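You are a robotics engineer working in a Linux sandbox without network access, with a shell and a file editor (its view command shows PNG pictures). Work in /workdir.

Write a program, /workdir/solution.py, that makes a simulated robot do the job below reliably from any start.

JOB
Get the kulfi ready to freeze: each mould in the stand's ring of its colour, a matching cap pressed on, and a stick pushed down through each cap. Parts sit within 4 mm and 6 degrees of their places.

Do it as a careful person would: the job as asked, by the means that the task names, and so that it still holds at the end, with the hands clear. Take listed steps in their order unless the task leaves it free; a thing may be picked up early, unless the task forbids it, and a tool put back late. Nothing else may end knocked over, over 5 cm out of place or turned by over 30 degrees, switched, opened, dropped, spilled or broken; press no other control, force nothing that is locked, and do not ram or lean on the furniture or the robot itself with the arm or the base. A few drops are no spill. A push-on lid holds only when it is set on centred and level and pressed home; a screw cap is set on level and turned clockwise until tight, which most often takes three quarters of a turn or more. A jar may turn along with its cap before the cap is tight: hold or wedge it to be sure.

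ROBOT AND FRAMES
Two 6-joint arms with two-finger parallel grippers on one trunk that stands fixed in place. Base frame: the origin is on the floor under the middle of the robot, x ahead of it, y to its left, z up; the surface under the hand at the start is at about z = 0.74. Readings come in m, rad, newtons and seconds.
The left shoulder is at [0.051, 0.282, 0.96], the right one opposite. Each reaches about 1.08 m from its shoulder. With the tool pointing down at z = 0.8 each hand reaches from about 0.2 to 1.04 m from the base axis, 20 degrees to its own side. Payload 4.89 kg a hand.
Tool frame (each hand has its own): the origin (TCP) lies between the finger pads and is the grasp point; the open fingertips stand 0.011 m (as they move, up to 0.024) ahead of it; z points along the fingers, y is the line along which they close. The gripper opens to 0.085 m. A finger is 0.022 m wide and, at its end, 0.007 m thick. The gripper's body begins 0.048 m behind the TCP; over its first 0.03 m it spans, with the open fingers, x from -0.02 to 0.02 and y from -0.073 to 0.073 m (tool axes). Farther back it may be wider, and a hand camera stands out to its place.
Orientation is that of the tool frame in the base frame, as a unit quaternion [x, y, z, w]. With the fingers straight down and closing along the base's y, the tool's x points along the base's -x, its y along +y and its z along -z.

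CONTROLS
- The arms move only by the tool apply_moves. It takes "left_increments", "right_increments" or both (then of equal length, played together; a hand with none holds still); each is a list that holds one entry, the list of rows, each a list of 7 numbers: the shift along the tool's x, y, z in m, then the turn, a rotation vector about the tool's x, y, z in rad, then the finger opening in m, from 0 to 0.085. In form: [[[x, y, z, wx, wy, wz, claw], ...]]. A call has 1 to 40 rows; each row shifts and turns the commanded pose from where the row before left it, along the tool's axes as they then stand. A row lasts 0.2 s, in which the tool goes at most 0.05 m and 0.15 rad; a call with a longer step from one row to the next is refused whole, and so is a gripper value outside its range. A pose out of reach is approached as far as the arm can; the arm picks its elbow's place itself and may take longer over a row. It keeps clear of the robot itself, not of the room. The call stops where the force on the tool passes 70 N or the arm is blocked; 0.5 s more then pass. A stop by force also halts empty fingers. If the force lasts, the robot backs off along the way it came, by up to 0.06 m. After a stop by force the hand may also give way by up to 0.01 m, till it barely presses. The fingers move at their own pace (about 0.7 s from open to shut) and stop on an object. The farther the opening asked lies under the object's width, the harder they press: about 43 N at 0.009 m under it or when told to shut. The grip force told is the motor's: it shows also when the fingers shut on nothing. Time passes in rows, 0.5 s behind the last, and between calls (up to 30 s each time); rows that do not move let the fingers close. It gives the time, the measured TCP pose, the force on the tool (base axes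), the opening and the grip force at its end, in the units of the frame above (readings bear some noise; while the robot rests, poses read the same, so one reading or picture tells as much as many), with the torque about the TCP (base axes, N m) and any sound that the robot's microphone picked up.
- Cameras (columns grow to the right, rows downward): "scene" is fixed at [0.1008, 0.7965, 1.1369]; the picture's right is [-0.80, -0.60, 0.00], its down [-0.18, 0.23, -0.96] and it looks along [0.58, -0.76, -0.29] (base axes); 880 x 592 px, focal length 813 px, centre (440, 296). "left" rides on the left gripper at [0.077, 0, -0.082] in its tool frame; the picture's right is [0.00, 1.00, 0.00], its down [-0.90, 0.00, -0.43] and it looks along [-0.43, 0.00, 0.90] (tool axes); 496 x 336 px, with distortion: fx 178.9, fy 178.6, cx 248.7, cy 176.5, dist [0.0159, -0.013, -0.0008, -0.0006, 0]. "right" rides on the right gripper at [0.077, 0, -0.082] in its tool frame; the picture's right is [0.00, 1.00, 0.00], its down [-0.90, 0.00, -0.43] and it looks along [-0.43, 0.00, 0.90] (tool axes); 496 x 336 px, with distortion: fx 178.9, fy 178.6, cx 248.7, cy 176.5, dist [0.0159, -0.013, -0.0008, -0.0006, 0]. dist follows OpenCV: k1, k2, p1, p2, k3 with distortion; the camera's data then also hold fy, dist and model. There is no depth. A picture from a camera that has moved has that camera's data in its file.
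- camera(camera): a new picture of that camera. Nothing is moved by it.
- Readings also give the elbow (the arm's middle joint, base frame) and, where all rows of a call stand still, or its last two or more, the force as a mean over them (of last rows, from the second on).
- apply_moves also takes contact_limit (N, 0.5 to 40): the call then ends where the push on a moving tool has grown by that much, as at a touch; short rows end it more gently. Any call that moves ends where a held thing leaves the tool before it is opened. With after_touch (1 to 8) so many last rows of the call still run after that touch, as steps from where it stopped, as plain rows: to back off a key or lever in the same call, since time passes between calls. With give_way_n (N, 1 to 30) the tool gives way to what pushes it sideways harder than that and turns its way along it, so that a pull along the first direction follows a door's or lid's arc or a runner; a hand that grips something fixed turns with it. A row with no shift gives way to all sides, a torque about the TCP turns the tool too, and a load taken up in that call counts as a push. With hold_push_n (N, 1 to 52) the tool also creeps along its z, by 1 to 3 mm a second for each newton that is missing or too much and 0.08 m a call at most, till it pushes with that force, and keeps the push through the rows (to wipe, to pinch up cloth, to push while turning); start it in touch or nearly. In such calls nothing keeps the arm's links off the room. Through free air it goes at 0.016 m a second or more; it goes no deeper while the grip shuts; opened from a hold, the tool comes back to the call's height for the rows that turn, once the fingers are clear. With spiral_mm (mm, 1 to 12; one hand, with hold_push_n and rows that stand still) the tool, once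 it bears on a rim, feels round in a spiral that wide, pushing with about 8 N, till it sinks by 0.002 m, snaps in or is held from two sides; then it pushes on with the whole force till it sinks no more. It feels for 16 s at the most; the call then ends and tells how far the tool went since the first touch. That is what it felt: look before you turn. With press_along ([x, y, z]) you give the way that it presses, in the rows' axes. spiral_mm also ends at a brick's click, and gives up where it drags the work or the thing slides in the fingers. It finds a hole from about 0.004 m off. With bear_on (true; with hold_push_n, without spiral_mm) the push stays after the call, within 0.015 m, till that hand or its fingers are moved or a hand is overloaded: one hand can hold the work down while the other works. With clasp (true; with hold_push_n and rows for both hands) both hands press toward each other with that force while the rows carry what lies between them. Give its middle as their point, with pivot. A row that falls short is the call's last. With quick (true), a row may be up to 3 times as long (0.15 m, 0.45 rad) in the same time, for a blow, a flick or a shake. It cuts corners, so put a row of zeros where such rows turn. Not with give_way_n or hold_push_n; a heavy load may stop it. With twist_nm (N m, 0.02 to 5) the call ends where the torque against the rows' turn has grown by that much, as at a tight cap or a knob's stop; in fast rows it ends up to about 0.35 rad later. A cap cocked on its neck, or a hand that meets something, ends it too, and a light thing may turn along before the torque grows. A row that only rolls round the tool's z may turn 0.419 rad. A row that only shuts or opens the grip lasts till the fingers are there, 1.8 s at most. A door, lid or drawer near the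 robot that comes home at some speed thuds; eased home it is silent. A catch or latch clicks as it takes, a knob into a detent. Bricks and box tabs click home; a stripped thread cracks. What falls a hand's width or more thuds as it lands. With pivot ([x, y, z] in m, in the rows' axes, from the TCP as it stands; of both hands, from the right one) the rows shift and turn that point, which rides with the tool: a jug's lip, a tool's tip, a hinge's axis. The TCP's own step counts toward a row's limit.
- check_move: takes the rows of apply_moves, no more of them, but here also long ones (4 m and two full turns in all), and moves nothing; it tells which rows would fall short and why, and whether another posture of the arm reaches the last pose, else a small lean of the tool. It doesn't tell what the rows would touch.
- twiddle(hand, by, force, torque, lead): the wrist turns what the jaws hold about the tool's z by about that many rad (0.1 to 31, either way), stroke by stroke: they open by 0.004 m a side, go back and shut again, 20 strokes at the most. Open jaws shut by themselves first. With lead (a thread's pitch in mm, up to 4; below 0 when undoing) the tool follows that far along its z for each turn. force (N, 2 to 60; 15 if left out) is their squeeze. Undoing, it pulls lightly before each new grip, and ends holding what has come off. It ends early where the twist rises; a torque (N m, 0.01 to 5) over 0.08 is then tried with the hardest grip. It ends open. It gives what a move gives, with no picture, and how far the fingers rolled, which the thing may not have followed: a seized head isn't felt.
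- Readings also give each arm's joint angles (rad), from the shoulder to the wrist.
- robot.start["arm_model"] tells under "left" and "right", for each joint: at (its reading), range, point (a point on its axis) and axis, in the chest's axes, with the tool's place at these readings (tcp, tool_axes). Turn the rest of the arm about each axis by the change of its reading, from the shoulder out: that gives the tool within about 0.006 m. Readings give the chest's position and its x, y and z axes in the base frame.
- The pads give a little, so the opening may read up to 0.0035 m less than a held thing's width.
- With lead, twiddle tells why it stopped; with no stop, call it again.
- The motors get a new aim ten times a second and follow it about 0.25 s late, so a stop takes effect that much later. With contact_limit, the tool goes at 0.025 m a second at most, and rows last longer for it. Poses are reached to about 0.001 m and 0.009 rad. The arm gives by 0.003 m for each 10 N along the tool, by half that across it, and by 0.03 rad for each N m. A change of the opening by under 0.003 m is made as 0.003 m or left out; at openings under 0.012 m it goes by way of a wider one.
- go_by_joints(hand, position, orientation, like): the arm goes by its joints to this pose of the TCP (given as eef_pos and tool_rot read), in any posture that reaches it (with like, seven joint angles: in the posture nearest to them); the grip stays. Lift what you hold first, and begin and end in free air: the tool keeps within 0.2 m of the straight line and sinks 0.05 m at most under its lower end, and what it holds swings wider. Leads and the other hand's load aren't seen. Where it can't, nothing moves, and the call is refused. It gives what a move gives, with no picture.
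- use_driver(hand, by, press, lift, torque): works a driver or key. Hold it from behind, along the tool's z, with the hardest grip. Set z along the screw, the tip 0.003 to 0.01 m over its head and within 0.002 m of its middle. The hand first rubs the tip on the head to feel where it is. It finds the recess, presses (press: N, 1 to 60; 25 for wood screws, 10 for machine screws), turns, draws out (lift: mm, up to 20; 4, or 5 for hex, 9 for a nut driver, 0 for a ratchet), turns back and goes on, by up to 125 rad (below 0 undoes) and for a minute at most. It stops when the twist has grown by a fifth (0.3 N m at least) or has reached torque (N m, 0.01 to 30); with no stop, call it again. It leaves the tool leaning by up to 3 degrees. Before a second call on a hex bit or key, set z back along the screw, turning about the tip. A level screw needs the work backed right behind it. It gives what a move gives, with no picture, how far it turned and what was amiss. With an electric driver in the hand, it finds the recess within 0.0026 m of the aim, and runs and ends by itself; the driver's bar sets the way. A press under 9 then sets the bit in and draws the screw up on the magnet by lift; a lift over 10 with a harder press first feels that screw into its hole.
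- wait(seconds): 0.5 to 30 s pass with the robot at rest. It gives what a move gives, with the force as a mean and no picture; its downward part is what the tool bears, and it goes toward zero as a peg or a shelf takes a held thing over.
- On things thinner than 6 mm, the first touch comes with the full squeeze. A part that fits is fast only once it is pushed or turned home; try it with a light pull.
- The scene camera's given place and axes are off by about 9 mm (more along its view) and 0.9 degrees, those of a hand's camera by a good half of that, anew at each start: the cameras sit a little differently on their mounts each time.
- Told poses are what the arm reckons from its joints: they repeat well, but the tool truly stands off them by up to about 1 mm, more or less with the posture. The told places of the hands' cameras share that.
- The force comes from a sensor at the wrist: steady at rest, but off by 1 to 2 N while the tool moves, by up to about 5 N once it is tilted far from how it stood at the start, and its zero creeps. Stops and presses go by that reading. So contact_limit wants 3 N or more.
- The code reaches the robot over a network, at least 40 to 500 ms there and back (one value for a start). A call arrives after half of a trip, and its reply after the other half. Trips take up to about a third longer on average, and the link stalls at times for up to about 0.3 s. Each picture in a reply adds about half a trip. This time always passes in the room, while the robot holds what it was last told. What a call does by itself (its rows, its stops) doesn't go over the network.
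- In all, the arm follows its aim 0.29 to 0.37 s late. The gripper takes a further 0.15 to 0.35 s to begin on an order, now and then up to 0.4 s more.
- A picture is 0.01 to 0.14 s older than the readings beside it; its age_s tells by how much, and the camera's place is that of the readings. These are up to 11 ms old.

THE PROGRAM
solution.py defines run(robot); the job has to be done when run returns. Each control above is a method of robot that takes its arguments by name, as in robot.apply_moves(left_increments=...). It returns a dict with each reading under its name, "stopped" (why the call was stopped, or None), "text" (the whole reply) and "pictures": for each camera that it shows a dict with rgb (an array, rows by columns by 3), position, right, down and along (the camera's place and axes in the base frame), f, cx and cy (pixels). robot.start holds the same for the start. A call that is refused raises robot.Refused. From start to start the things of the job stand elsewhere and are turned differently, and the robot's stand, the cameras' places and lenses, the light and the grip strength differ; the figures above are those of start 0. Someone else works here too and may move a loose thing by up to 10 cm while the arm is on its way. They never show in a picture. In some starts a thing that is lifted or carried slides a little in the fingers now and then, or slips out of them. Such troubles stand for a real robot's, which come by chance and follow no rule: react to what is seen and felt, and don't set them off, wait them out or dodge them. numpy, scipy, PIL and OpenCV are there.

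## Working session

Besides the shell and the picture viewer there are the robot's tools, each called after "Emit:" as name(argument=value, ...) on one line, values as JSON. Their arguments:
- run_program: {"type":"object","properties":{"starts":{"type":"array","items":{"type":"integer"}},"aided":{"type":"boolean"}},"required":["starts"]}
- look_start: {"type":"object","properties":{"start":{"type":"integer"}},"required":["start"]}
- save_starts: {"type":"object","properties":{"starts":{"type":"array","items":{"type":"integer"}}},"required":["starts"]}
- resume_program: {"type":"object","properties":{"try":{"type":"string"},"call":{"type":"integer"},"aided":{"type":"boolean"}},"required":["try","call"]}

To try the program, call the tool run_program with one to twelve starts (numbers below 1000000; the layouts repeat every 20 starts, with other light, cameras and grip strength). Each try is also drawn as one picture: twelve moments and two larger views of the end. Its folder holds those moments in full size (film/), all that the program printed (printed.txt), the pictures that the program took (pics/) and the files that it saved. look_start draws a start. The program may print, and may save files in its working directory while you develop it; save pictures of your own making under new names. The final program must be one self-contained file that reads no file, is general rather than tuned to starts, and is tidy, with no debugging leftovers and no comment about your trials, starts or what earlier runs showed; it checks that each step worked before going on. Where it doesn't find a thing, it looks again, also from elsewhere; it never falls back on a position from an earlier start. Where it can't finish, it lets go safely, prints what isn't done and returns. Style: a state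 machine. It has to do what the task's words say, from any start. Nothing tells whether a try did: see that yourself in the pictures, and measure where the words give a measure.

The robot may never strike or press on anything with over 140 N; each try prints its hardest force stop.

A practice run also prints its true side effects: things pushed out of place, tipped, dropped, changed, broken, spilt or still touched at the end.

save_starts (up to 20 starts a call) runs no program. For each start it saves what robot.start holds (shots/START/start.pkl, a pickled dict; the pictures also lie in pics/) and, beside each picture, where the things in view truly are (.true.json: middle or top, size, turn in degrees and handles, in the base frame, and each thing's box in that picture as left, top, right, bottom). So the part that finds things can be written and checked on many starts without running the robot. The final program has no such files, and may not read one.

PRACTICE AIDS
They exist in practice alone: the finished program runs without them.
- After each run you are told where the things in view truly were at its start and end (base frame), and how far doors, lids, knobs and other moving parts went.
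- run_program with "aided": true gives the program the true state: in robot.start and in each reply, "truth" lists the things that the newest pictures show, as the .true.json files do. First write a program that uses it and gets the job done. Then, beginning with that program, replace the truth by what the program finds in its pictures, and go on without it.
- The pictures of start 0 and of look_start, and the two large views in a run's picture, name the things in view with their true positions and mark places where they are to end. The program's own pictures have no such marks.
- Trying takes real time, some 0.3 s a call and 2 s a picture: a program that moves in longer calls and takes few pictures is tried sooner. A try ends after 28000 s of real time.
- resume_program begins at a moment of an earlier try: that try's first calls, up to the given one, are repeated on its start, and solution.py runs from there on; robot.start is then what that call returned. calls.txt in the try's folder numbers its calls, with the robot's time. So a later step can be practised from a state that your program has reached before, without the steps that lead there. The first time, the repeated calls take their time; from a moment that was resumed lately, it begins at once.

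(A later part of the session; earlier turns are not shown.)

```bash
cd /workdir && cat src/d_job.py
```

```text
# ------------------------------------------------------------------ how to hold a part

OPEN_WIDTHS, SHUT_WIDTHS = (0.058, 0.028, 0.020), (0.038, 0.004, 0.0)
LEANS = ((0.0, 0.17, 0.35), (0.0,), (0.0, 0.2, 0.4, 0.6))
FINGERTIP, HEADROOM, IMPOSSIBLE = 0.024, 0.016, 1000.0


def pinch(part, heading, lean):
    """The tool's pose round a mould's collar, a cap's boss or a stick's upper end."""
    r = attitude(heading, lean, part.axis)
    below, ahead = ((0.010, 0.012), (-0.011 * np.tan(lean), FINGERTIP), (0.015, 0.005))[part.kind]
    return Pose(part.head - below * part.axis - ahead * r.apply(UP), r)


def hand_spheres(opening):
    """Spheres (x, y, z, radius) in the tool frame that cover the gripper and its camera."""
    half = opening / 2
    tip = FINGERTIP - 7.2 * half ** 2
    finger = np.array([[0.006, half + 0.004, tip - 0.006, 0.006], [-0.006, half + 0.004, tip - 0.006, 0.006],
                       [0, half + 0.008, tip - 0.024, 0.012], [0, half + 0.014, tip - 0.044, 0.015],
                       [0, 0.036 + 0.45 * half, -0.056, 0.02]])
    body = [[0, 0, -0.075, 0.03], [0, 0, -0.115, 0.045], [-0.05, 0, -0.095, 0.023],
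            [0.05, 0, -0.11, 0.025], [0.082, 0, -0.095, 0.028]]
    return np.concatenate([finger, finger * [1, -1, 1, 1], body])


def crowding(pose, opening, columns):
    """A cost that grows as the hand comes near the columns (x, y, radius, top)."""
    spheres = hand_spheres(opening)
    centres = pose.outer(spheres[:, :3])[:, None]
    beside, above = apart(centres, columns) - columns[:, 2], centres[..., 2] - columns[:, 3]
    room = np.hypot(beside.clip(0), above.clip(0)).min(1) - spheres[:, 3]
    return IMPOSSIBLE if room.min() < 0.001 else float(((1 - room / 0.022).clip(0) ** 2).sum())


# ------------------------------------------------------------------ the job

class State(Enum):
    LOCATE = auto()
    CALIBRATE = auto()
    SURVEY = auto()
    CHOOSE = auto()
    EXAMINE = auto()
    GRASP = auto()
    CARRY = auto()
    SEAT_MOULD = auto()
    PRESS_CAP = auto()
    PUSH_STICK = auto()
    CHECK = auto()
    SET_DOWN = auto()
    RECOVER = auto()
    INSPECT = auto()
    PARK = auto()
    DONE = auto()


@dataclass
class Errand:
    """One part on its way to a ring, or to a free spot from which it can be taken on."""
    arm: Arm
    part: Part
    ring: int
    heading: float
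    lean: float
    spot: np.ndarray = None
    held: Part = None
    goal: Pose = None
    tries: int = 0
    home: bool = False

    @property
    def grasp(self):
        return pinch(self.part, self.heading, self.lean)

    def aim_at(self, head, heading):
        """Set the goal at which the held part stands upright with its head at this point."""
        r = attitude(heading, self.lean)
        r = swing(r.apply(self.held.axis)).inv() * r
        self.goal = Pose(head - r.apply(self.held.head), r)


class Job:
    TRIES_PER_ERRAND, SETBACKS_PER_STEP, SETBACKS_IN_ALL, SURVEYS_IN_VAIN = 5, 12, 40, 4

    def __init__(self, robot):
        self.robot = robot
        self.arms = [Arm(robot, "left"), Arm(robot, "right")]
        self.uncalibrated, self.out = list(self.arms), list(self.arms)
        self.stand = Stand(np.array([0.0, 0.0, TABLE_HEIGHT + PLATE_RISE]), 0.5)
        self.loose, self.fixtures, self.failed_grasps = [], [], []
        self.errand, self.surveyed, self.surveys = None, None, 0
        self.setbacks, self.abandoned, self.doubts = Counter(), set(), []

    def run(self):
        state = State.LOCATE
        while state is not State.DONE:
            try:
                state = getattr(self, state.name.lower())()
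            except (Setback, self.robot.Refused) as trouble:
                print(f"{state.name.lower()}: {trouble}")
                state = self.after_setback(state)
        self.report()

    def after_setback(self, state):
        self.setbacks[(self.errand.part.kind, self.errand.ring) if self.errand else None] += 1
        excess = sum(self.setbacks.values()) - self.SETBACKS_IN_ALL
        if excess > 6:
            return State.DONE
        if excess > 0 and not self.held:
            return State.PARK
        return state if state is State.PARK else State.RECOVER

    def report(self):
        lacks = ("no mould", "no cap", "no stick")
        undone = [f"{COLOURS[k % 3]} ring {k + 1} has {lacks[stage]}"
                  for k, stage in enumerate(self.stand.stages) if stage != FINISHED] + self.doubts
        print("Not done: " + "; ".join(undone) if undone else "Done: six moulds seated, capped and given sticks.")

    # ---------------------------------------------------------- what is known of the scene

    @property
    def kind(self):
        """The kind of part whose turn it is, or FINISHED."""
        return min((stage for k, stage in enumerate(self.stand.stages) if k not in self.abandoned), default=FINISHED)

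    @property
    def held(self):
        """The part that is in the fingers, in the tool frame, or None."""
        return self.errand.held if self.errand and self.errand.arm.holding else None

    def waiting(self):
        return [k for k, stage in enumerate(self.stand.stages) if stage == self.kind and k not in self.abandoned]

    def columns(self, without=None):
        """Everything that the hand has to keep clear of, as upright columns (x, y, radius, top)."""
        drums = self.stand.screens() + [Drum(self.stand.centre, UP, 0.01, 0, 0.025)]
        drums += [drum for part in self.loose if part is not without for drum in part.drums()]
        return np.array([(*d.origin[:2], d.radius, d.origin[2] + d.high) for d in drums] + self.fixtures)

    def height(self, held=None):
        """The TCP's height at which the hand, and what it holds, pass over all the parts."""
        tallest = self.stand.table + HOLDER_FLOOR + STICK_LENGTH
        if FINISHED in self.stand.stages:
            tallest = self.stand.seated(STICK, 0).head[2]
        return tallest + HEADROOM + max(0.03, held.foot @ -held.axis if held else 0.0)

    def lookout(self, arm, r, held):
        """The pose from which a held part and the stand are measured; a stick's tip lies before the plate's middle."""
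        return arm.viewpoint(self.stand.centre, r, self.height(held), held.foot if held.kind == STICK else None)

    def sight_stand(self, view):
        """The stand as the view shows it, or None."""
        screens = self.held.carried_to(view.tool).screens() if self.held else ()
        found, fit = fit_stand(view, self.stand, 0.0002, (4, 3, 2), screens)
        return found if fit.support > 0.55 and fit.count > 100 else find_stand(view, self.stand, screens=screens)

    def view_stand(self, arm, viewpoint):
        """A view from viewpoint() in which the stand is where it was last measured."""
        for _ in range(4):
            pose = viewpoint()
            view = self.look_from(arm, pose)
            found = self.sight_stand(view)
            steady = found and apart(found.rings(), self.stand.rings()).max() < 0.006
            found = found or self.sight_stand(self.look_from(arm, pose.shifted(0.12 * UP)))
            if not found:
                break
            self.stand = found
            if steady:
                return view
        raise Setback("the stand is not to be seen")

    def view_aslant(self, arm, target, turn):
        """A slanting view of the stand, aimed at target()."""
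        r = attitude(arm.outward(self.stand.centre) + turn, 0.55)
        return self.view_stand(arm, lambda: arm.viewpoint(target(), r, self.height()))

    def measure_seated(self, views, kind, k, screens=()):
        """The part of this kind in ring k as the views show it, or None."""
        nominal = self.stand.seated(kind, k)
        screens = [*screens, *(drum for j in range(6) if j != k for drum in self.stand.load(j))]
        if kind == MOULD:
            return nominal if min(wall_tint(view, nominal, screens) for view in views) > 0.7 else None
        if kind == STICK:
            stick, score = refine_stick(views, nominal, STICK_PROUD - 0.008)
            return stick if score > 0.4 else None
        backdrop = [Drum(self.stand.rings()[k], UP, RING_RADIUS + 0.001, -0.002, 0.001)]
        cap, fit = fit_part(views, nominal, (0.002, 0.002, 0.0003), 0.02, (3, 2, 1.5), screens, backdrop)
        return cap if fit.support > 0.5 else None

    def measure_loose(self, views, old):
        """A loose part measured again near where it was seen."""
        if old.kind == STICK:
            part, score = refine_stick(views, old, 0.065)
            there = score > 0.45
        else:
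            screens = self.stand.screens() + [d for other in self.loose if other is not old for d in other.drums()]
            shift, tilt = (((0.004, 0.004, 0.0002), 0.003), ((0.004, 0.004, 0.003), 0.15))[old.kind]
            part, fit = fit_part(views, old, shift, tilt, (6, 4, 3, 2, 1.5), screens)
            last = fit_part(views[-1:], part, (0.0003,) * 3, 0.005, (1.5,), screens)[1]
            there = min(fit.support, last.support) > 0.4
        if not there:
            raise Setback(f"the {old.name} is not where it was seen")
        self.loose[self.loose.index(old)] = part
        return part

    def measure_held(self, view):
        """Measure how the part sits in the fingers."""
        part = self.held.carried_to(view.tool)
        if part.kind == STICK:
            tip = held_tip(view, part)
            if tip is None:
                raise Setback("the held stick's tip is not to be seen")
            axis = unit(part.head + (view.tool.p - part.head) @ part.axis * part.axis - tip)
            part = part.placed(tip + STICK_LENGTH * axis, axis)
        else:
            part, fit = fit_part([view], part, (0.003, 0.003, 0.001), 0.03, (6, 4, 2, 1.5))
            if fit.support < 0.3:
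                raise Setback(f"the held {part.name} is not to be seen")
        self.errand.held = part.held_at(view.tool)
        return part

    # ---------------------------------------------------------- choosing

    def hold_cost(self, arm, part, heading, lean, columns, in_stand=False):
        """How awkward it is for this arm to hold the part where it is."""
        pose, upright = pinch(part, heading, lean), pinch(part.placed(part.head, UP), heading, lean)
        held = part.held_at(pose)
        visits = [pose, upright.at_height(self.height(held))] + [self.lookout(arm, pose.r, held)] * in_stand
        spare = min(arm.spare(visit) for visit in visits)
        if spare < (-0.006 if self.held else 0.0):
            return IMPOSSIBLE
        failures = sum(apart(pose.p, old.p) < 0.02 and (old.r.inv() * pose.r).magnitude() < 0.5 for old in self.failed_grasps)
        return (crowding(pose, OPEN_WIDTHS[part.kind], columns) + max(0, 1 - spare / 0.04) ** 2
                + 0.1 * (heading - arm.outward(part.head)) ** 2 + lean + 2 * failures)

    def best_hold(self, arm, part, lean, in_stand=False):
        """(cost, heading) of the best way to hold the part."""
        columns, headings = self.columns(part), arm.outward(part.head) + np.radians(np.arange(-150, 151, 15))
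        return min((self.hold_cost(arm, part, heading, lean, columns, in_stand), heading) for heading in headings)

    def direct_errand(self, parts, rings):
        """The easiest errand of a plan that serves as many rings as can be, or None."""
        costs, errands = np.full((len(rings), len(parts)), IMPOSSIBLE), {}
        for arm in self.arms:
            for lean in LEANS[self.kind]:
                takes = [self.best_hold(arm, part, lean) for part in parts]
                for i, k in enumerate(rings):
                    put = self.best_hold(arm, self.stand.seated(self.kind, k), lean, True)[0] + (arm not in self.out)
                    for j, (part, (take, heading)) in enumerate(zip(parts, takes)):
                        if part.colour in (None, k % 3) and take + put < costs[i, j]:
                            costs[i, j], errands[i, j] = take + put, Errand(arm, part, k, heading, lean)
        pairs = [pair for pair in zip(*linear_sum_assignment(costs)) if pair in errands]
        return errands.get(min(pairs, key=lambda pair: costs[pair] + self.setbacks[self.kind, rings[pair[0]]], default=0))

    def relay_errand(self, caps, rings):
        """An errand that brings a cap to where the hand that reaches its ring can take it, or None."""
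        spot, best, errand = self.free_spot(), IMPOSSIBLE, None
        for k, cap, arm, lean in product(rings, caps, self.arms, (0.0, 0.15, 0.3)):
            if cap.colour == k % 3 and apart(cap.head, spot) > 0.12:
                cost, heading = self.best_hold(arm, cap, lean)
                if cost < best:
                    best, errand = cost, Errand(arm, cap, k, heading, lean, spot)
        return errand

    def free_spot(self):
        """A place on the bare table before the stand, with room for the hand."""
        columns = self.columns()
        spots = [self.stand.centre + [-back, side, -PLATE_RISE] for back in (0.19, 0.24) for side in (-0.05, 0.0, -0.1)]
        return max(spots, key=lambda spot: min((apart(spot, columns) - columns[:, 2]).min(), 0.09))

    # ---------------------------------------------------------- moving

    def use(self, arm):
        """Make room for this arm by parking the other."""
        for other in [other for other in self.out if other is not arm]:
            home = Pose(np.array([0.40, np.sign(other.base[1]) * 0.52, self.stand.table + 0.3]), attitude(0.0))
            other.travel(home, self.height() + 0.02)
            self.out.remove(other)
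        self.out = [arm] if arm else []
        return arm

    def look_from(self, arm, pose):
        self.use(arm).travel(arm.within_reach(pose), self.height(self.held))
        return arm.look()

    def overview(self, arm, target, lean):
        return self.look_from(arm, arm.viewpoint(target, attitude(0.0, lean), self.stand.table + 0.29))

    def lower(self, clearance, overshoot):
        """Lower the held part to its goal; how far above it the part met something."""
        arm, held, goal = self.errand.arm, self.errand.held, self.errand.goal
        arm.travel(goal.at_height(self.height(held)), self.height(held))
        if not arm.feel(goal.shifted((clearance + 0.008) * UP), 5):
            goal = arm.trimmed(goal, held.foot)
            if not (arm.feel(goal.shifted((clearance + 0.002) * UP), 5) or arm.feel(goal.shifted(-overshoot * UP), 4)):
                raise Setback(f"the {held.name} met nothing where its place should be")
        return self.short_by()

    def short_by(self):
        return self.errand.arm.pose.p[2] - self.errand.goal.p[2]

    def gauge_stick(self):
        """Touch the cap's face with the stick to learn how far it hangs out of the fingers."""
        errand, arm = self.errand, self.errand.arm
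        beside = arm.aim.shifted(0.012 * UP + arm.aim.r.apply([0.0, 0.015, 0.0]))
        arm.move(arm.aim.shifted(0.012 * UP), beside, step=0.01)
        if arm.feel(beside.shifted(-0.028 * UP), 4):
            stick = errand.held.carried_to(arm.pose)
            slid = stick.foot[2] - self.stand.seated(CAP, errand.ring).head[2]
            errand.held = stick.placed(stick.head - slid * stick.axis, stick.axis).held_at(arm.pose)

    def let_go(self):
        """Open the fingers and lift the hand straight off the part."""
        arm = self.errand.arm
        arm.grip(OPEN_WIDTHS[self.errand.part.kind])
        self.errand.held = None
        arm.move(arm.aim.at_height(max(self.height(), arm.aim.p[2] + 0.02)), step=0.015)

    # ---------------------------------------------------------- the states

    def locate(self):
        for x, y in ((0.62, 0.2), (0.7, 0.45), (0.7, -0.05), (0.5, 0.3), (0.6, -0.3)):
            view = self.overview(self.arms[int(y < 0)], np.array([x, y, self.stand.table]), 0.2)
            found = find_stand(view, self.stand, 0.01 if self.uncalibrated else 0.0002)
            if found:
                self.stand = found.moved([*found.centre[:2], self.stand.centre[2], found.angle])
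                if self.uncalibrated:
                    return State.CALIBRATE
                return State.CHECK if self.errand and self.errand.tries else State.SURVEY
        raise Setback("no stand found")

    def calibrate(self):
        arm, centre = self.uncalibrated[0], self.stand.centre
        outward = arm.outward(centre)
        for base_lean in np.arange(0, 0.8, 0.1):
            poses = []
            for spin, lean, roll, rise in ((0, 0, 0, 0.125), (1.4, 0, 0, 0.125), (1.4, 0, 0.3, 0.125),
                                           (0, 0.45, 0, 0.11), (-1.4, 0, -0.3, 0.125), (-1.4, 0, 0, 0.125),
                                           (0, 0, 0, 0.185)):
                tilt = Rotation.from_rotvec(-(base_lean + lean) * level(outward + np.pi / 2))
                axis = (tilt * Rotation.from_rotvec(roll * level(outward))).apply(UP)
                poses.append(arm.viewpoint(centre, attitude(outward + spin, 0.0, axis), centre[2] + rise))
            if min(arm.spare(pose) for pose in poses) > 0.005:
                break
        stand = solve_mount(arm, [self.look_from(arm, pose) for pose in poses], self.stand)
        if stand is None:
            raise Setback(f"the {arm.side} camera's views of the stand disagree")
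        self.stand = stand
        self.uncalibrated.remove(arm)
        return State.CALIBRATE if self.uncalibrated else State.SURVEY

    def survey(self):
        self.surveys = self.surveys + 1 if self.surveyed == self.kind else 0
        self.errand, self.surveyed = None, self.kind
        middle = self.stand.centre - PLATE_RISE * UP + 0.06 * min(self.surveys, 1) * level(2.1 * self.surveys)
        views = []
        for arm in sorted(self.arms, key=lambda arm: arm not in self.out):
            near, far = (0.04, 0.28) if arm.side == "left" else (-0.17, -0.39)
            for x, y, lean in ((0.05, near, 0.4), (0.13, near, 0.14), (0.13, far, 0.14), (0.05, far, 0.4)):
                views.append(self.overview(arm, middle + [x, y, 0], lean))
        self.loose = []
        for kind in range(self.kind, STICK):
            found = [part for _, part in find_discs(views, kind, self.stand)]
            for colour in range(3):
                wanted = sum(stage <= kind for stage in self.stand.stages[colour::3])
                self.loose += [part for part in found if part.colour == colour][:wanted]
        sticks = [part for _, part in find_sticks(views, self.stand)]
        self.loose += sticks[:sum(stage <= STICK for stage in self.stand.stages)]
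        self.fixtures = [(*stick.head[:2], 0.025, self.stand.table + HOLDER_TOP) for stick in sticks]
        self.fixtures += find_card(views, self.stand)
        return State.CHOOSE

    def choose(self):
        self.errand = None
        self.abandoned |= {k for k in self.waiting() if self.setbacks[self.kind, k] >= self.SETBACKS_PER_STEP}
        if self.kind == FINISHED:
            return State.INSPECT
        if self.surveyed != self.kind:
            return State.SURVEY
        parts, rings = [part for part in self.loose if part.kind == self.kind], self.waiting()
        self.errand = self.direct_errand(parts, rings) or (self.relay_errand(parts, rings) if self.kind == CAP else None)
        if self.errand:
            return State.EXAMINE
        if self.surveys < self.SURVEYS_IN_VAIN:
            return State.LOCATE
        self.abandoned |= set(rings)
        return State.CHOOSE

    def examine(self):
        errand, arm, part = self.errand, self.use(self.errand.arm), self.errand.part
        arm.opening = OPEN_WIDTHS[part.kind]
        if part.kind == STICK:
            views = [self.look_from(arm, arm.viewpoint(part.head - 0.03 * UP, attitude(turn, 0.6), self.height()))
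                     for turn in (-0.6, 0.6)]
        else:
            hover = errand.grasp.shifted(0.02 * part.axis + 0.025 * UP)
            above = hover.at_height(max(self.height(), hover.p[2] + 0.03))
            beside = max((above.shifted(side * level(errand.heading + np.pi / 2)) for side in (-0.09, 0.09)), key=arm.spare)
            views = [self.look_from(arm, beside)]
            arm.move(above)
            if arm.feel(hover, 6):
                raise Setback(f"the hand met something on its way to the {part.name}")
            views.append(arm.look())
        errand.part = self.measure_loose(views, part)
        cost = self.hold_cost(arm, errand.part, errand.heading, errand.lean, self.columns(errand.part))
        if cost > min(self.best_hold(arm, errand.part, errand.lean)[0] + 1.5, IMPOSSIBLE - 1):
            self.setbacks[part.kind, errand.ring] += 1
            return State.CHOOSE
        return State.GRASP

    def grasp(self):
        errand, arm, part = self.errand, self.errand.arm, self.errand.part
        before = errand.grasp.shifted(0.03 * part.axis)
        arm.travel(before, self.height() if part.kind == STICK else before.p[2])
        goal = arm.trimmed(errand.grasp, np.zeros(3))
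        touched = arm.feel(goal.shifted(-0.007 * part.axis) if part.kind == CAP else goal, 4)
        short = (arm.pose.p - goal.p) @ part.axis
        if touched != (part.kind == CAP) or abs(short) > 0.005:
            self.failed_grasps.append(goal)
            raise Setback(f"the fingers did not come down round the {part.name} as expected")
        held = part.held_at(arm.pose)
        if part.kind == CAP:
            held = held.placed(np.array([held.head[0], 0.0, FINGERTIP]), held.axis)
            arm.send([arm.aim.shifted(0.0012 * part.axis)] * 2)
        arm.grip(SHUT_WIDTHS[part.kind])
        if not arm.holding:
            raise Setback(f"the fingers did not close on the {part.name}")
        errand.held = held.placed(held.head * [1, 0, 1], unit(held.axis * [1, 0, 1]))
        self.loose.remove(part)
        lifted = arm.aim.shifted(0.02 * part.axis)
        arm.move(lifted, lifted.at_height(max(self.height(errand.held), lifted.p[2])), step=0.015)
        return State.CARRY if errand.spot is None else State.SET_DOWN

    def carry(self):
        errand, arm, kind = self.errand, self.errand.arm, self.errand.part.kind
        errand.tries += 1

        def viewpoint():
            cost, errand.heading = self.best_hold(arm, self.stand.seated(kind, errand.ring), errand.lean, True)
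            if cost >= IMPOSSIBLE:
                errand.tries = self.TRIES_PER_ERRAND
                raise Setback(f"the ring is no longer within the {arm.side} hand's reach")
            return self.lookout(arm, attitude(errand.heading, errand.lean), errand.held)

        view = self.view_stand(arm, viewpoint)
        if not self.held:
            raise Setback(f"the {errand.part.name} is no longer in the hand")
        part, place = self.measure_held(view), self.stand.seated(kind, errand.ring).head
        if kind == STICK:
            cap = self.measure_seated([view], CAP, errand.ring, part.screens())
            place = np.array([*cap.head[:2], place[2]]) if cap else place
        errand.aim_at(place, errand.heading)
        return (State.SEAT_MOULD, State.PRESS_CAP, State.PUSH_STICK)[kind]

    def seat_mould(self):
        if not -0.006 < self.lower(0.02, 0.008) < 0.012:
            raise Setback(f"the {self.errand.part.name} did not come to rest in its ring")
        self.errand.home = True
        self.let_go()
        return State.CHECK

    def press_cap(self):
        errand, arm = self.errand, self.errand.arm
        arm.snapped = False
        if self.lower(CAP_SKIRT, 0.005) > 0.006:
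            arm.spiral(4)
        if self.short_by() > 0.006:
            raise Setback(f"the {errand.part.name} did not go over its mould's rim")
        touch = arm.aim
        for depth in (0.008, 0.012, 0.016, 0.020, 0.023):
            if not arm.snapped:
                arm.send(arm.path(arm.aim, touch.shifted(-depth * UP), 0.002) + [touch.shifted(-depth * UP)] * 2)
        arm.send(arm.path(arm.aim, touch.shifted(-0.001 * UP), 0.004))
        if not arm.snapped:
            raise Setback(f"the {errand.part.name} did not snap home")
        errand.home = True
        self.let_go()
        return State.CHECK

    def push_stick(self):
        errand, arm, stroke = self.errand, self.errand.arm, STICK_LENGTH - STICK_PROUD
        caught = self.lower(stroke, 0.01) > stroke - 0.012
        if caught and errand.tries in (1, 4):
            self.gauge_stick()
            raise Setback("the stick missed the hole in the cap")
        if caught:
            arm.spiral(4)
        if self.short_by() > 0.003:
            arm.feel(arm.aim.at_height(errand.goal.p[2] - 0.01), 10)
        if self.short_by() > 0.03:
            raise Setback("the stick did not go down through the cap")
        errand.home = True
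        self.let_go()
        return State.CHECK

    def check(self):
        """See whether the part is in its ring, be it put there or dropped."""
        errand, kind, k = self.errand, self.errand.part.kind, self.errand.ring
        for turn in (0.5, -0.6):
            view = self.view_aslant(errand.arm, lambda: self.stand.rings()[k], turn)
            part = self.measure_seated([view], kind, k)
            if part and kind == CAP and not errand.home:
                self.loose.append(part)
                return State.CHOOSE
            if part:
                self.stand.stages[k] += 1
                self.surveys = 0
                return State.CHOOSE
        errand.tries = 0
        raise Setback(f"the {errand.part.name} is not seen in its ring")

    def set_down(self):
        """Put a cap on a free spot, and anything else back where it came from."""
        errand, arm, part = self.errand, self.errand.arm, self.errand.part
        if part.kind == CAP:
            part = part.placed((self.free_spot() if errand.spot is None else errand.spot) + CAP_SKIRT * UP, UP)
        errand.aim_at(part.head, self.best_hold(arm, part, errand.lean)[1])
        arm.travel(errand.goal.at_height(self.height(errand.held)), self.height(errand.held))
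        arm.feel(errand.goal.shifted(-0.006 * UP), 4)
        if part.kind == STICK and self.short_by() > 0.02:
            arm.spiral(4)
        self.loose.append(part)
        self.let_go()
        return State.CHOOSE

    def recover(self):
        errand = self.errand
        if self.held:
            errand.arm.move(errand.arm.aim.at_height(max(self.height(self.held), errand.arm.aim.p[2])), step=0.015)
            return State.CARRY if errand.tries < self.TRIES_PER_ERRAND and errand.spot is None else State.SET_DOWN
        if errand:
            self.let_go()
        return State.LOCATE

    def inspect(self):
        arm = min(self.arms, key=lambda arm: apart(arm.base, self.stand.centre) + 0.2 * (arm not in self.out))
        views = [self.view_aslant(arm, lambda: self.stand.centre, turn) for turn in (-0.8, 0.0, 0.8)]
        self.doubts = [f"the {KINDS[stage - 1]} in ring {k + 1} is not seen in its place"
                       for k, stage in enumerate(self.stand.stages)
                       if stage != EMPTY and not self.measure_seated(views, stage - 1, k)]
        return State.PARK

    def park(self):
        self.use(None)
        return State.DONE


def run(robot):
    Job(robot).run()
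```

```bash
cd /workdir && cat harness.py exp_drop.py extra_b.py dev.py t15.py t16.py t17.py mont.py; ls runs; nproc; free -g
```

```text
# ---- development harness
import pickle as _pk, time as _tm, traceback as _tb
np.set_printoptions(precision=4, suppress=True, linewidth=200)
_LOG, _TXT, _J = [], [], []
def _n(*a): _TXT.append(' '.join(('%.4g' % x) if isinstance(x, float) else str(x) for x in a))
def _mm(v): return '[' + ' '.join('%.1f' % (1000 * x) for x in np.ravel(v)) + ']'
def _look(self):
    r = self.robot.camera(camera=self.side); pic = dict(r['pictures'][self.side]); v = View(pic, self)
    pic['rgb'] = cv2.imencode('.png', np.asarray(pic['rgb']))[1]; j = _J[0]; e = j.errand
    pt = lambda p: p and (p.kind, p.colour, p.head, p.axis)
    _LOG.append(dict(tag=_J[1], cam=self.side, pic=pic, truth=r.get('truth'), p=self.pose.p, q=self.pose.r.as_quat(), w=float(self.reading('grip_width')), t=self.reply['clock'],
        mount=self.mount, balance=self.balance, stand=(j.stand.centre, j.stand.angle, list(j.stand.stages)), part=e and pt(e.part), held=e and pt(e.held), ring=e and e.ring, loose=[pt(p) for p in j.loose]))
    _J[2] = r.get('truth') or []
    _n('  look', len(_LOG) - 1, self.side, self.pose.p); return v
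Arm.look = _look
def _err(p):
    T = [t for t in _J[2] if t['name'].endswith('kulfi ' + KINDS[p.kind])]
    if not T: return ''
    c = p.head - p.axis * (0.049, 0.0025, 0.0625)[p.kind]
    t = min(T, key=lambda t: np.linalg.norm(np.array(t['centre']) - c)); d = c - t['centre']
    return 'err ' + _mm(d) + ' ttilt %s' % t['tilt'] if np.linalg.norm(d) < 0.025 else ''
def _wrap(name, say, cls=None):
    f = getattr(cls, name) if cls else globals()[name]
    def g(*a, **k):
        r = f(*a, **k); s = say(r, *a)
        if s: _n('   ', name, *s)
        return r
    setattr(cls, name, g) if cls else globals().__setitem__(name, g)
_wrap('fit_part', lambda r, v, p, *a: _J[1] != 'survey' and (len(v), r[0].name, 'sup %.2f/%d' % (r[1].support, r[1].count), r[0].head, 'd', _mm(r[0].head - p.head), 'tilt %.1f' % np.degrees(r[0].tilt), _err(r[0])))
_wrap('fit_stand', lambda r, v, s, *a: _J[1] != 'calibrate' and ('sup %.2f/%d' % (r[1].support, r[1].count), r[0].centre, 'd', _mm(r[0].centre - s.centre), '%.1f' % np.degrees(r[0].angle - s.angle)))
_wrap('refine_stick', lambda r, v, s, *a: (len(v), '%.2f' % r[1], r[0].head, 'd', _mm(r[0].head - s.head), _err(r[0])))
_wrap('held_tip', lambda r, v, s: ('None',) if r is None else ('d', _mm(v.tool.r.inv().apply(r - s.foot))))
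_wrap('solve_mount', lambda r, a, *_: (a.side, r and r.centre, _mm(a.mount)))
_wrap('find_discs', lambda r, v, k, *a: (KINDS[k], *['%s%.2f' % (p.name[0], s) for s, p in r]))
_wrap('find_sticks', lambda r, *a: ('', *['%.2f' % s for s, p in r]))
_wrap('feel', lambda r, a, g, l: (r, a.pose.p, 'left', _mm(a.pose.p - g.p), 'F', a.reading('contact_force')), Arm)
_wrap('spiral', lambda r, a, w: (a.pose.p, a.reading('contact_force'), a.reply['text'][-300:].replace('\n', '|')), Arm)
_wrap('grip', lambda r, a, o: (o, float(a.reading('grip_width')), float(a.reading('finger_force'))), Arm)
_wrap('trimmed', lambda r, a, g, p: (_mm(r.p - g.p),), Arm)
_wrap('measure_held', lambda r, j, v: (_mm(j.errand.held.head), _mm(j.errand.held.foot), 'w', v.gap, _err(r)), Job)
_wrap('choose', lambda r, j: j.errand and (j.errand.arm.side, j.errand.part.name, 'ring', j.errand.ring, 'lean', j.errand.lean, j.errand.spot), Job)
_wrap('send', lambda r, a, p: (a.reply.get('heard') or (r and 'was asked' not in r) or np.linalg.norm(a.reading('contact_force')) > 12) and (a.reply.get('heard'), r, a.pose.p, a.reading('contact_force')), Arm)
_wrap('wall_tint', lambda r, *a: ('%.2f' % r,))
_send = Arm.send
def _send2(self, poses, **k):
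    a = self.aim
    try: return _send(self, poses, **k)
    except Setback:
        _n('    SLIP from', a.p, 'at', self.pose.p, 'to', poses[-1].p, self.reply.get('heard'), self.reply['clock']); print('slip at', np.round(self.pose.p, 3)); raise
Arm.send = _send2
def _state(name):
    f = getattr(Job, name)
    def g(self):
        _J[1] = name; _n(name.upper(), 't', max(a.reply['clock'] for a in self.arms), 'call', _C[0])
        try: return f(self)
        except Exception as e: _n('!!', repr(e)); raise
    setattr(Job, name, g)
for _s in State:
    if _s is not State.DONE: _state(_s.name.lower())
_C = [0]
class _Rob:
    def __init__(s, r): s._r = r
    def __getattr__(s, n):
        x = getattr(s._r, n)
        if n in ('apply_moves', 'camera', 'wait', 'go_by_joints'): _C[0] += 1
        return x
def run(robot):
    j = Job(_Rob(robot)); _J[:] = [j, '', []]; t0 = _tm.time(); c0 = _tm.process_time()
    try: j.run()
    except Exception: print(_tb.format_exc()[-900:])
    _n('real', _tm.time() - t0, 'cpu', _tm.process_time() - c0)
    open('log.txt', 'w').write('\n'.join(_TXT) + '\n'); _pk.dump(_LOG, open('log.pkl', 'wb'))

# ---- drop experiment
_D = dict(left=None, p=__P__, rng=np.random.default_rng())
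_send3 = Arm.send
def _send4(self, poses, **k):
    e = _J[0].errand
    if _D['left'] is not None and e and e.held and not k.get('hold_push_n'):
        pts = np.array([self.aim.p] + [p.p for p in poses]); run_ = np.cumsum(np.linalg.norm(np.diff(pts, axis=0), axis=1))
        if run_[-1] > _D['left']:
            i = int(np.argmax(run_ > _D['left'])); _D['left'] = None
            poses = poses[:i + 3]; rows, last = [], self.aim; wide = float(self.reading('grip_width')) + 0.009
            for j, pose in enumerate(poses):
                rows.append([*last.inner(pose.p).tolist(), *(last.r.inv() * pose.r).as_rotvec().tolist(), float(self.opening) if j < i else max(wide, 0.016)]); last = pose
            self.reply = self.robot.apply_moves(**{f"{self.side}_increments": [rows]}); self.aim = last; self.opening = max(wide, 0.016)
            self.reply = self.robot.wait(seconds=1.0)
            _n('    DROP', e.part.name, 'at', poses[i].p, self.reply.get('heard'), self.reply['clock'])
            raise Setback('drop')
        _D['left'] -= run_[-1]
    return _send3(self, poses, **k)
Arm.send = _send4
_grasp0 = Job.grasp
def _grasp1(self):
    k = self.errand.part.kind
    _D['left'] = _D['rng'].uniform(*((0.09, 0.5), (0.05, 0.55), (0.11, 0.55))[k]) if _D['rng'].random() < _D['p'][k] else None
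    return _grasp0(self)
Job.grasp = _grasp1
__X__
Job.SURVEYS_IN_VAIN=0
Job.SETBACKS_PER_STEP=5
print=_n
_sv=Job.survey
def _sv2(self):
    r=_sv(self)
    if sum(self.setbacks.values()) and self.kind==STICK:
        _J[1]='search'; middle=self.stand.centre-PLATE_RISE*UP
        for arm in sorted(self.arms,key=lambda arm: arm not in self.out):
            for x,y in ((-0.02,0.0),(0.2,0.0),(0.2,0.18),(-0.02,0.18)) if arm.side=='left' else ((-0.02,-0.16),(0.2,-0.16),(0.2,-0.34),(-0.02,-0.34)):
                self.overview(arm,middle+[x-0.1,y,0],-0.3)
    return r
Job.survey=_sv2
import pickle,cv2,numpy as np,glob,sys
from mont import mont
np.set_printoptions(precision=4,suppress=True,linewidth=220)
def load(d):
    L=pickle.load(open(glob.glob(d if '/' in d else f'runs/*_start{d}')[-1]+'/log.pkl','rb'))
    for e in L:
        if 'pic' in e and e['pic']['rgb'].ndim<3: e['pic']['rgb']=cv2.imdecode(e['pic']['rgb'],1)
    return L
def bgr(e): return np.ascontiguousarray(e['pic']['rgb'][...,::-1])
import os
exec(''.join(open('/workdir/src/'+f).read() for f in sorted(os.listdir('/workdir/src')) if f[0] in 'ab' and f.endswith('.py')))
class FakeArm:
    def __init__(s): s.mount=np.zeros(6); s.balance=np.ones(3)
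    def reading(s,n): return s.w
    def view(s,e):
        if 'state' in e:
            h=e['cam']; st=e['state']; e.update(p=np.array(st[h+'_eef_pos']),q=st[h+'_tool_rot'],w=st[h+'_grip_width'],truth=st.get('truth'))
        s.pose=Pose(e['p'],Rotation.from_quat(e['q'])); s.w=e['w']; v=View(e['pic'],s); v.e=e; return v
def truth(e,n): return [t for t in e['truth'] if n in t['name']]
def tintpic(v):
    t=v.tints; im=t[...,0:1]*[255,0,255]+t[...,1:2]*[0,255,0]+t[...,2:3]*[0,140,255]+t[...,3:4]*[110,110,110]
    im=im.clip(0,255); return im.astype(np.uint8)
def masked(v):
    im=bgr(v.e).copy(); c=cv2.Canny(v.clear*255,50,100)>0; im[c]=[0,0,255]; return im
def calibrated(L):
    out={}
    for h in('left','right'):
        A=FakeArm(); V=[A.view(e) for e in L if e['cam']==h and e['tag']=='cal']
        A.stand=solve_mount(A,V,Stand(np.array([0,0,TABLE_HEIGHT+PLATE_RISE]),0.5)); out[h]=A
    return out
def overlay(v,contours,drums=(),c=None,half=45,sc=5):
    px=np.concatenate([v.project(k.points)[~blocked(drums,v.place,k.points)[0]&~blocked(k.own,v.place,k.points)[1]] for k in contours]); c=(px.mean(0) if c is None else v.project(c)).round().astype(int)
    im=cv2.copyMakeBorder(bgr(v.e),200,200,200,200,0)[c[1]+200-half:c[1]+200+half,c[0]+200-half:c[0]+200+half]
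    im=cv2.resize(im,None,fx=sc,fy=sc,interpolation=cv2.INTER_CUBIC)
    for p in px: cv2.circle(im,tuple((((p-c+half+.5)*sc-.5)).round().astype(int)),1,(255,255,0),-1)
    return im
def rv(e):
    A=FakeArm(); A.mount=e['mount']; A.balance=e['balance']; v=A.view(e); v.stand=Stand(*e['stand'])
    v.held=e['held'] and Part(*e['held']).carried_to(v.tool); v.part=e['part'] and Part(*e['part']); v.loose=[Part(*p) for p in e['loose']]; return v
def crop(v,c,half=40,sc=5,pts=()):
    c=np.round(v.project(c)).astype(int)
    im=cv2.copyMakeBorder(bgr(v.e),300,300,300,300,0)[c[1]+300-half:c[1]+300+half,c[0]+300-half:c[0]+300+half]
    im=cv2.resize(im,None,fx=sc,fy=sc,interpolation=cv2.INTER_CUBIC)
    for p,col in pts:
        for q in np.atleast_2d(v.project(p)): cv2.circle(im,tuple((((q-c+half+.5)*sc-.5)).round().astype(int)),2,col,-1)
    return im
def alljob():
    g=globals(); exec(open('/workdir/src/c_arm.py').read()+open('/workdir/src/d_job.py').read(),g)
def lines(d): return open(d+'/log.txt').read().split('\n')
def vecs(l):
    import re; return [np.array(x.split(),float) for x in re.findall(r'\[([^\]]*)\]',l)]
def surveys(d,tags=('survey',)):
    """groups of consecutive survey(+search) views"""
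    L=load(d); out=[]; cur=[]
    for e in L:
        if e['tag'] in tags: cur.append(e)
        elif cur: out.append(cur); cur=[]
    if cur: out.append(cur)
    return out
def alltruth(es,n):
    T=[]
    for e in es:
        for t in truth(e,n):
            if not any(t['name']==u['name'] and np.linalg.norm(np.subtract(t['centre'],u['centre']))<0.004 for u in T): T.append(t)
    return T
from dev import *
import time
def known(V,kind):
    st=V[0].stand; loose=[]
    for k in range(kind,STICK):
        found=[p for _,p in find_discs(V,k,st)]
        for c in range(3): loose+=[p for p in found if p.colour==c][:sum(s<=k for s in st.stages[c::3])]
    return loose
ims=[]
for d,i in (('41',6),('42',4),('43',4),('44',3),('46',4)):
    S=surveys('runs/012_start'+d)[i]; V=[rv(e) for e in S[:8]]; st=V[0].stand
    T=[t for t in alltruth(S,'kulfi mould') if t['tilt']>5]; print(d,[(t['name'][0],t['centre'],t['tilt']) for t in T])
    loose=known(V,0); G=Grid(st.centre[:2]-[0.33,0.5],st.centre[:2]+[0.25,0.5],0.005)
    for c in range(3):
        for rep in range(3):
            t0=time.time(); H=DiscHunt(V,MOULD,c,st,st.parts()+loose,st.frame()); r,p=H.find(G)
            if p is None: break
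            t=min(T,key=lambda t:np.linalg.norm(t['centre']-p.middle))
            print('  ',COLOURS[c],'%.2f'%r,p.middle,'tilt %.0f'%np.degrees(p.tilt),'err',((p.middle-t['centre'])*1000).round(1),t['tilt'],'%.1fs'%(time.time()-t0))
            if r<0.15: break
            loose.append(p)
from dev import *
import time
def hunt(S,sl):
    V=[rv(e) for e in S]; st=V[0].stand; T=alltruth(S,'kulfi stick')
    up=[Part(STICK,None,np.array(t['centre'])+0.0625*UP,UP) for t in T if t['tilt']<5]
    st.stages=[min(s,2) for s in st.stages]
    return StickHunt(V[sl],STICK,None,st.table,st.parts()+up,st.frame()),st,T
for d,j,i in (('52',3,-1),('54',3,-1),('49',2,-1)):
  for sl in (slice(8,16),slice(0,16)):
    G_=surveys('runs/013_start'+d,('survey','search'))
    H,st,T=hunt(G_[i],sl); H.before=hunt(G_[j],sl)[0]; print(d,[(t['centre'],t['tilt']) for t in T if t['tilt']>5])
    G=Grid(st.centre[:2]-[0.3,0.5],st.centre[:2]+[0.25,0.3],0.003)
    t0=time.time();  H.find(G); print('%.1fs'%(time.time()-t0)); shown=[]
    for r,p in sorted(H.fits,key=lambda f:-f[0]):
        if any(np.linalg.norm(p.middle-q.middle)<0.01 for q in shown) or len(shown)>7: continue
        shown.append(p); t=min(T,key=lambda t:np.linalg.norm(t['centre']-p.middle)); e=p.middle-t['centre']
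        print('  %.2f'%r,p.middle,p.axis.round(2),'tilt %.0f'%np.degrees(p.tilt),*(['err',(e*1000).round(1),t['tilt']] if np.linalg.norm(e)<0.04 else []))
from dev import *
ims=[];R=[]
for d in sorted(glob.glob('runs/012_*'))+sorted(glob.glob('runs/011_*'))[:5]:
    for S in surveys(d,('examine',)):
        if len(S)<2 or S[0]['part'][0]!=CAP: continue
        V=[rv(e) for e in S[:2]]; p,fit=fit_part(V,V[0].part,(.004,.004,.003),0.15,(6,4,3,2,1.5),V[0].stand.screens())
        a,b=bore_shade(V,p),bore_shade(V,p.reversed())
        T=[t for t in alltruth(S[:2],'kulfi cap') if np.linalg.norm(t['centre']-p.middle)<0.015]
        R.append((a-b,a,b,fit.support,d[-2:],[t['tilt'] for t in T],np.hstack([crop(v,p.head,36,2) for v in V])))
R.sort(key=lambda r:r[0])
for r in R[:14]: print(np.round(r[:4],2),r[4:6])
print(len(R),np.percentile([r[0] for r in R],[25,50,75]))
mont([r[-1] for r in R[:16]],4,'pics/m.png')
import sys,cv2,numpy as np
def mont(ims,cols,out,scale=1):
    ims=[cv2.resize(i,None,fx=scale,fy=scale,interpolation=cv2.INTER_CUBIC) for i in ims]
    h=max(i.shape[0] for i in ims); w=max(i.shape[1] for i in ims)
    rows=(len(ims)+cols-1)//cols
    M=np.zeros((rows*h,cols*w,3),np.uint8)
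    for k,i in enumerate(ims): M[k//cols*h:k//cols*h+i.shape[0],k%cols*w:k%cols*w+i.shape[1]]=i
    cv2.imwrite(out,M)
if __name__=='__main__':
    out,cols,sc=sys.argv[1],int(sys.argv[2]),float(sys.argv[3])
    ims=[]
    for f in sys.argv[4:]:
        i=cv2.imread(f); cv2.putText(i,f.split('/')[-1][:-4],(4,14),0,0.45,(0,255,255),1); ims.append(i)
    mont(ims,cols,out,sc)
002_start5
003_start0
004_start10
005_start10
006_start10
007_start10
008_start0
008_start10
008_start20
008_start3
008_start4
008_start6
008_start7
008_start9
009_start105
009_start111
009_start116
010_start0
011_start0
011_start21
011_start22
011_start25
011_start28
011_start31
011_start33
011_start35
011_start37
011_start38
012_start41
012_start42
012_start43
012_start44
012_start45
012_start46
013_start47
013_start48
013_start49
013_start50
013_start52
013_start54
2
               total        used        free      shared  buff/cache   available
Mem:               3           0           3           0           0           3
Swap:              0           0           0
```

```bash
cd /workdir && ls runs/012_start42 runs/012_start42/film | head -30; cat runs/012_start42/calls.txt | sed -n 1,5p; grep -n "SLIP" runs/011_*/log.txt | cut -c1-200; for d in runs/011_*; do echo $d; tail -3 $d/printed.txt; done
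```

```text
runs/012_start42:
calls.txt
film
film.png
log.pkl
log.txt
pics
printed.txt
solution.py

runs/012_start42/film:
00_0s.png
01_37s.png
02_95s.png
03_133s.png
04_190s.png
05_270s.png
06_422s.png
07_587s.png
08_739s.png
09_866s.png
10_1078s.png
11_1259s.png
1 3.1 s apply_moves
2 5.3 s apply_moves
3 5.5 s camera
4 7.7 s apply_moves
5 7.8 s camera
runs/011_start0/log.txt:52:    SLIP from [0.632  0.1672 0.9908] at [0.6321 0.1672 0.8882] to [0.632  0.1672 0.8758] None 117
runs/011_start0/log.txt:802:    SLIP from [ 0.6889 -0.1572  0.8631] at [ 0.6897 -0.157   1.0182] to [ 0.6889 -0.1572  1.0316] thud 1549
runs/011_start25/log.txt:561:    SLIP from [ 0.7896 -0.23    1.032 ] at [ 0.7124 -0.0354  1.0322] to [0.6521 0.11   1.032 ] thud 1016
runs/011_start35/log.txt:388:    SLIP from [ 0.5631 -0.2226  0.9255] at [ 0.5779 -0.142   0.9253] to [0.6445 0.2178 0.9255] thud 762.6
runs/011_start37/log.txt:127:    SLIP from [0.6419 0.486  0.8459] at [0.6421 0.485  0.9216] to [0.6419 0.486  0.9895] None 252.4
runs/011_start37/log.txt:491:    SLIP from [ 0.8046 -0.1309  1.0331] at [0.6746 0.1088 1.0343] to [0.628  0.1927 1.0331] thud 938.5
runs/011_start38/log.txt:320:    SLIP from [ 0.5823 -0.2218  0.7832] at [ 0.5836 -0.2277  0.8743] to [ 0.5832 -0.2274  0.9255] None 582.2
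runs/011_start38/log.txt:449:    SLIP from [ 0.7404 -0.0353  0.863 ] at [ 0.741  -0.035   0.9552] to [ 0.7404 -0.0353  1.0041] None 836
runs/011_start0
slip at [ 0.69  -0.157  1.018]
grasp: the part slipped out of the left hand
Not done: orange ring 6 has no cap; the stick in ring 1 is not seen in its place
runs/011_start21
press_cap: the orange cap did not go over its mould's rim
press_cap: the pink cap did not go over its mould's rim
Not done: the stick in ring 6 is not seen in its place
runs/011_start22
Not done: the stick in ring 6 is not seen in its place
runs/011_start25
slip at [ 0.712 -0.035  1.032]
carry: the part slipped out of the right hand
Not done: the stick in ring 1 is not seen in its place
runs/011_start28
press_cap: the orange cap did not go over its mould's rim
press_cap: the orange cap did not go over its mould's rim
Not done: the stick in ring 6 is not seen in its place
runs/011_start31
press_cap: the pink cap did not go over its mould's rim
press_cap: the pink cap did not go over its mould's rim
Not done: the stick in ring 6 is not seen in its place
runs/011_start33
press_cap: the orange cap did not go over its mould's rim
push_stick: the stick missed the hole in the cap
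Not done: the stick in ring 6 is not seen in its place
runs/011_start35
press_cap: the orange cap did not go over its mould's rim
push_stick: the stick missed the hole in the cap
Not done: the stick in ring 6 is not seen in its place
runs/011_start37
slip at [0.675 0.109 1.034]
carry: the part slipped out of the right hand
Not done: the stick in ring 5 is not seen in its place; the stick in ring 6 is not seen in its place
runs/011_start38
grasp: the part slipped out of the left hand
push_stick: the stick missed the hole in the cap
Not done: the stick in ring 6 is not seen in its place
```

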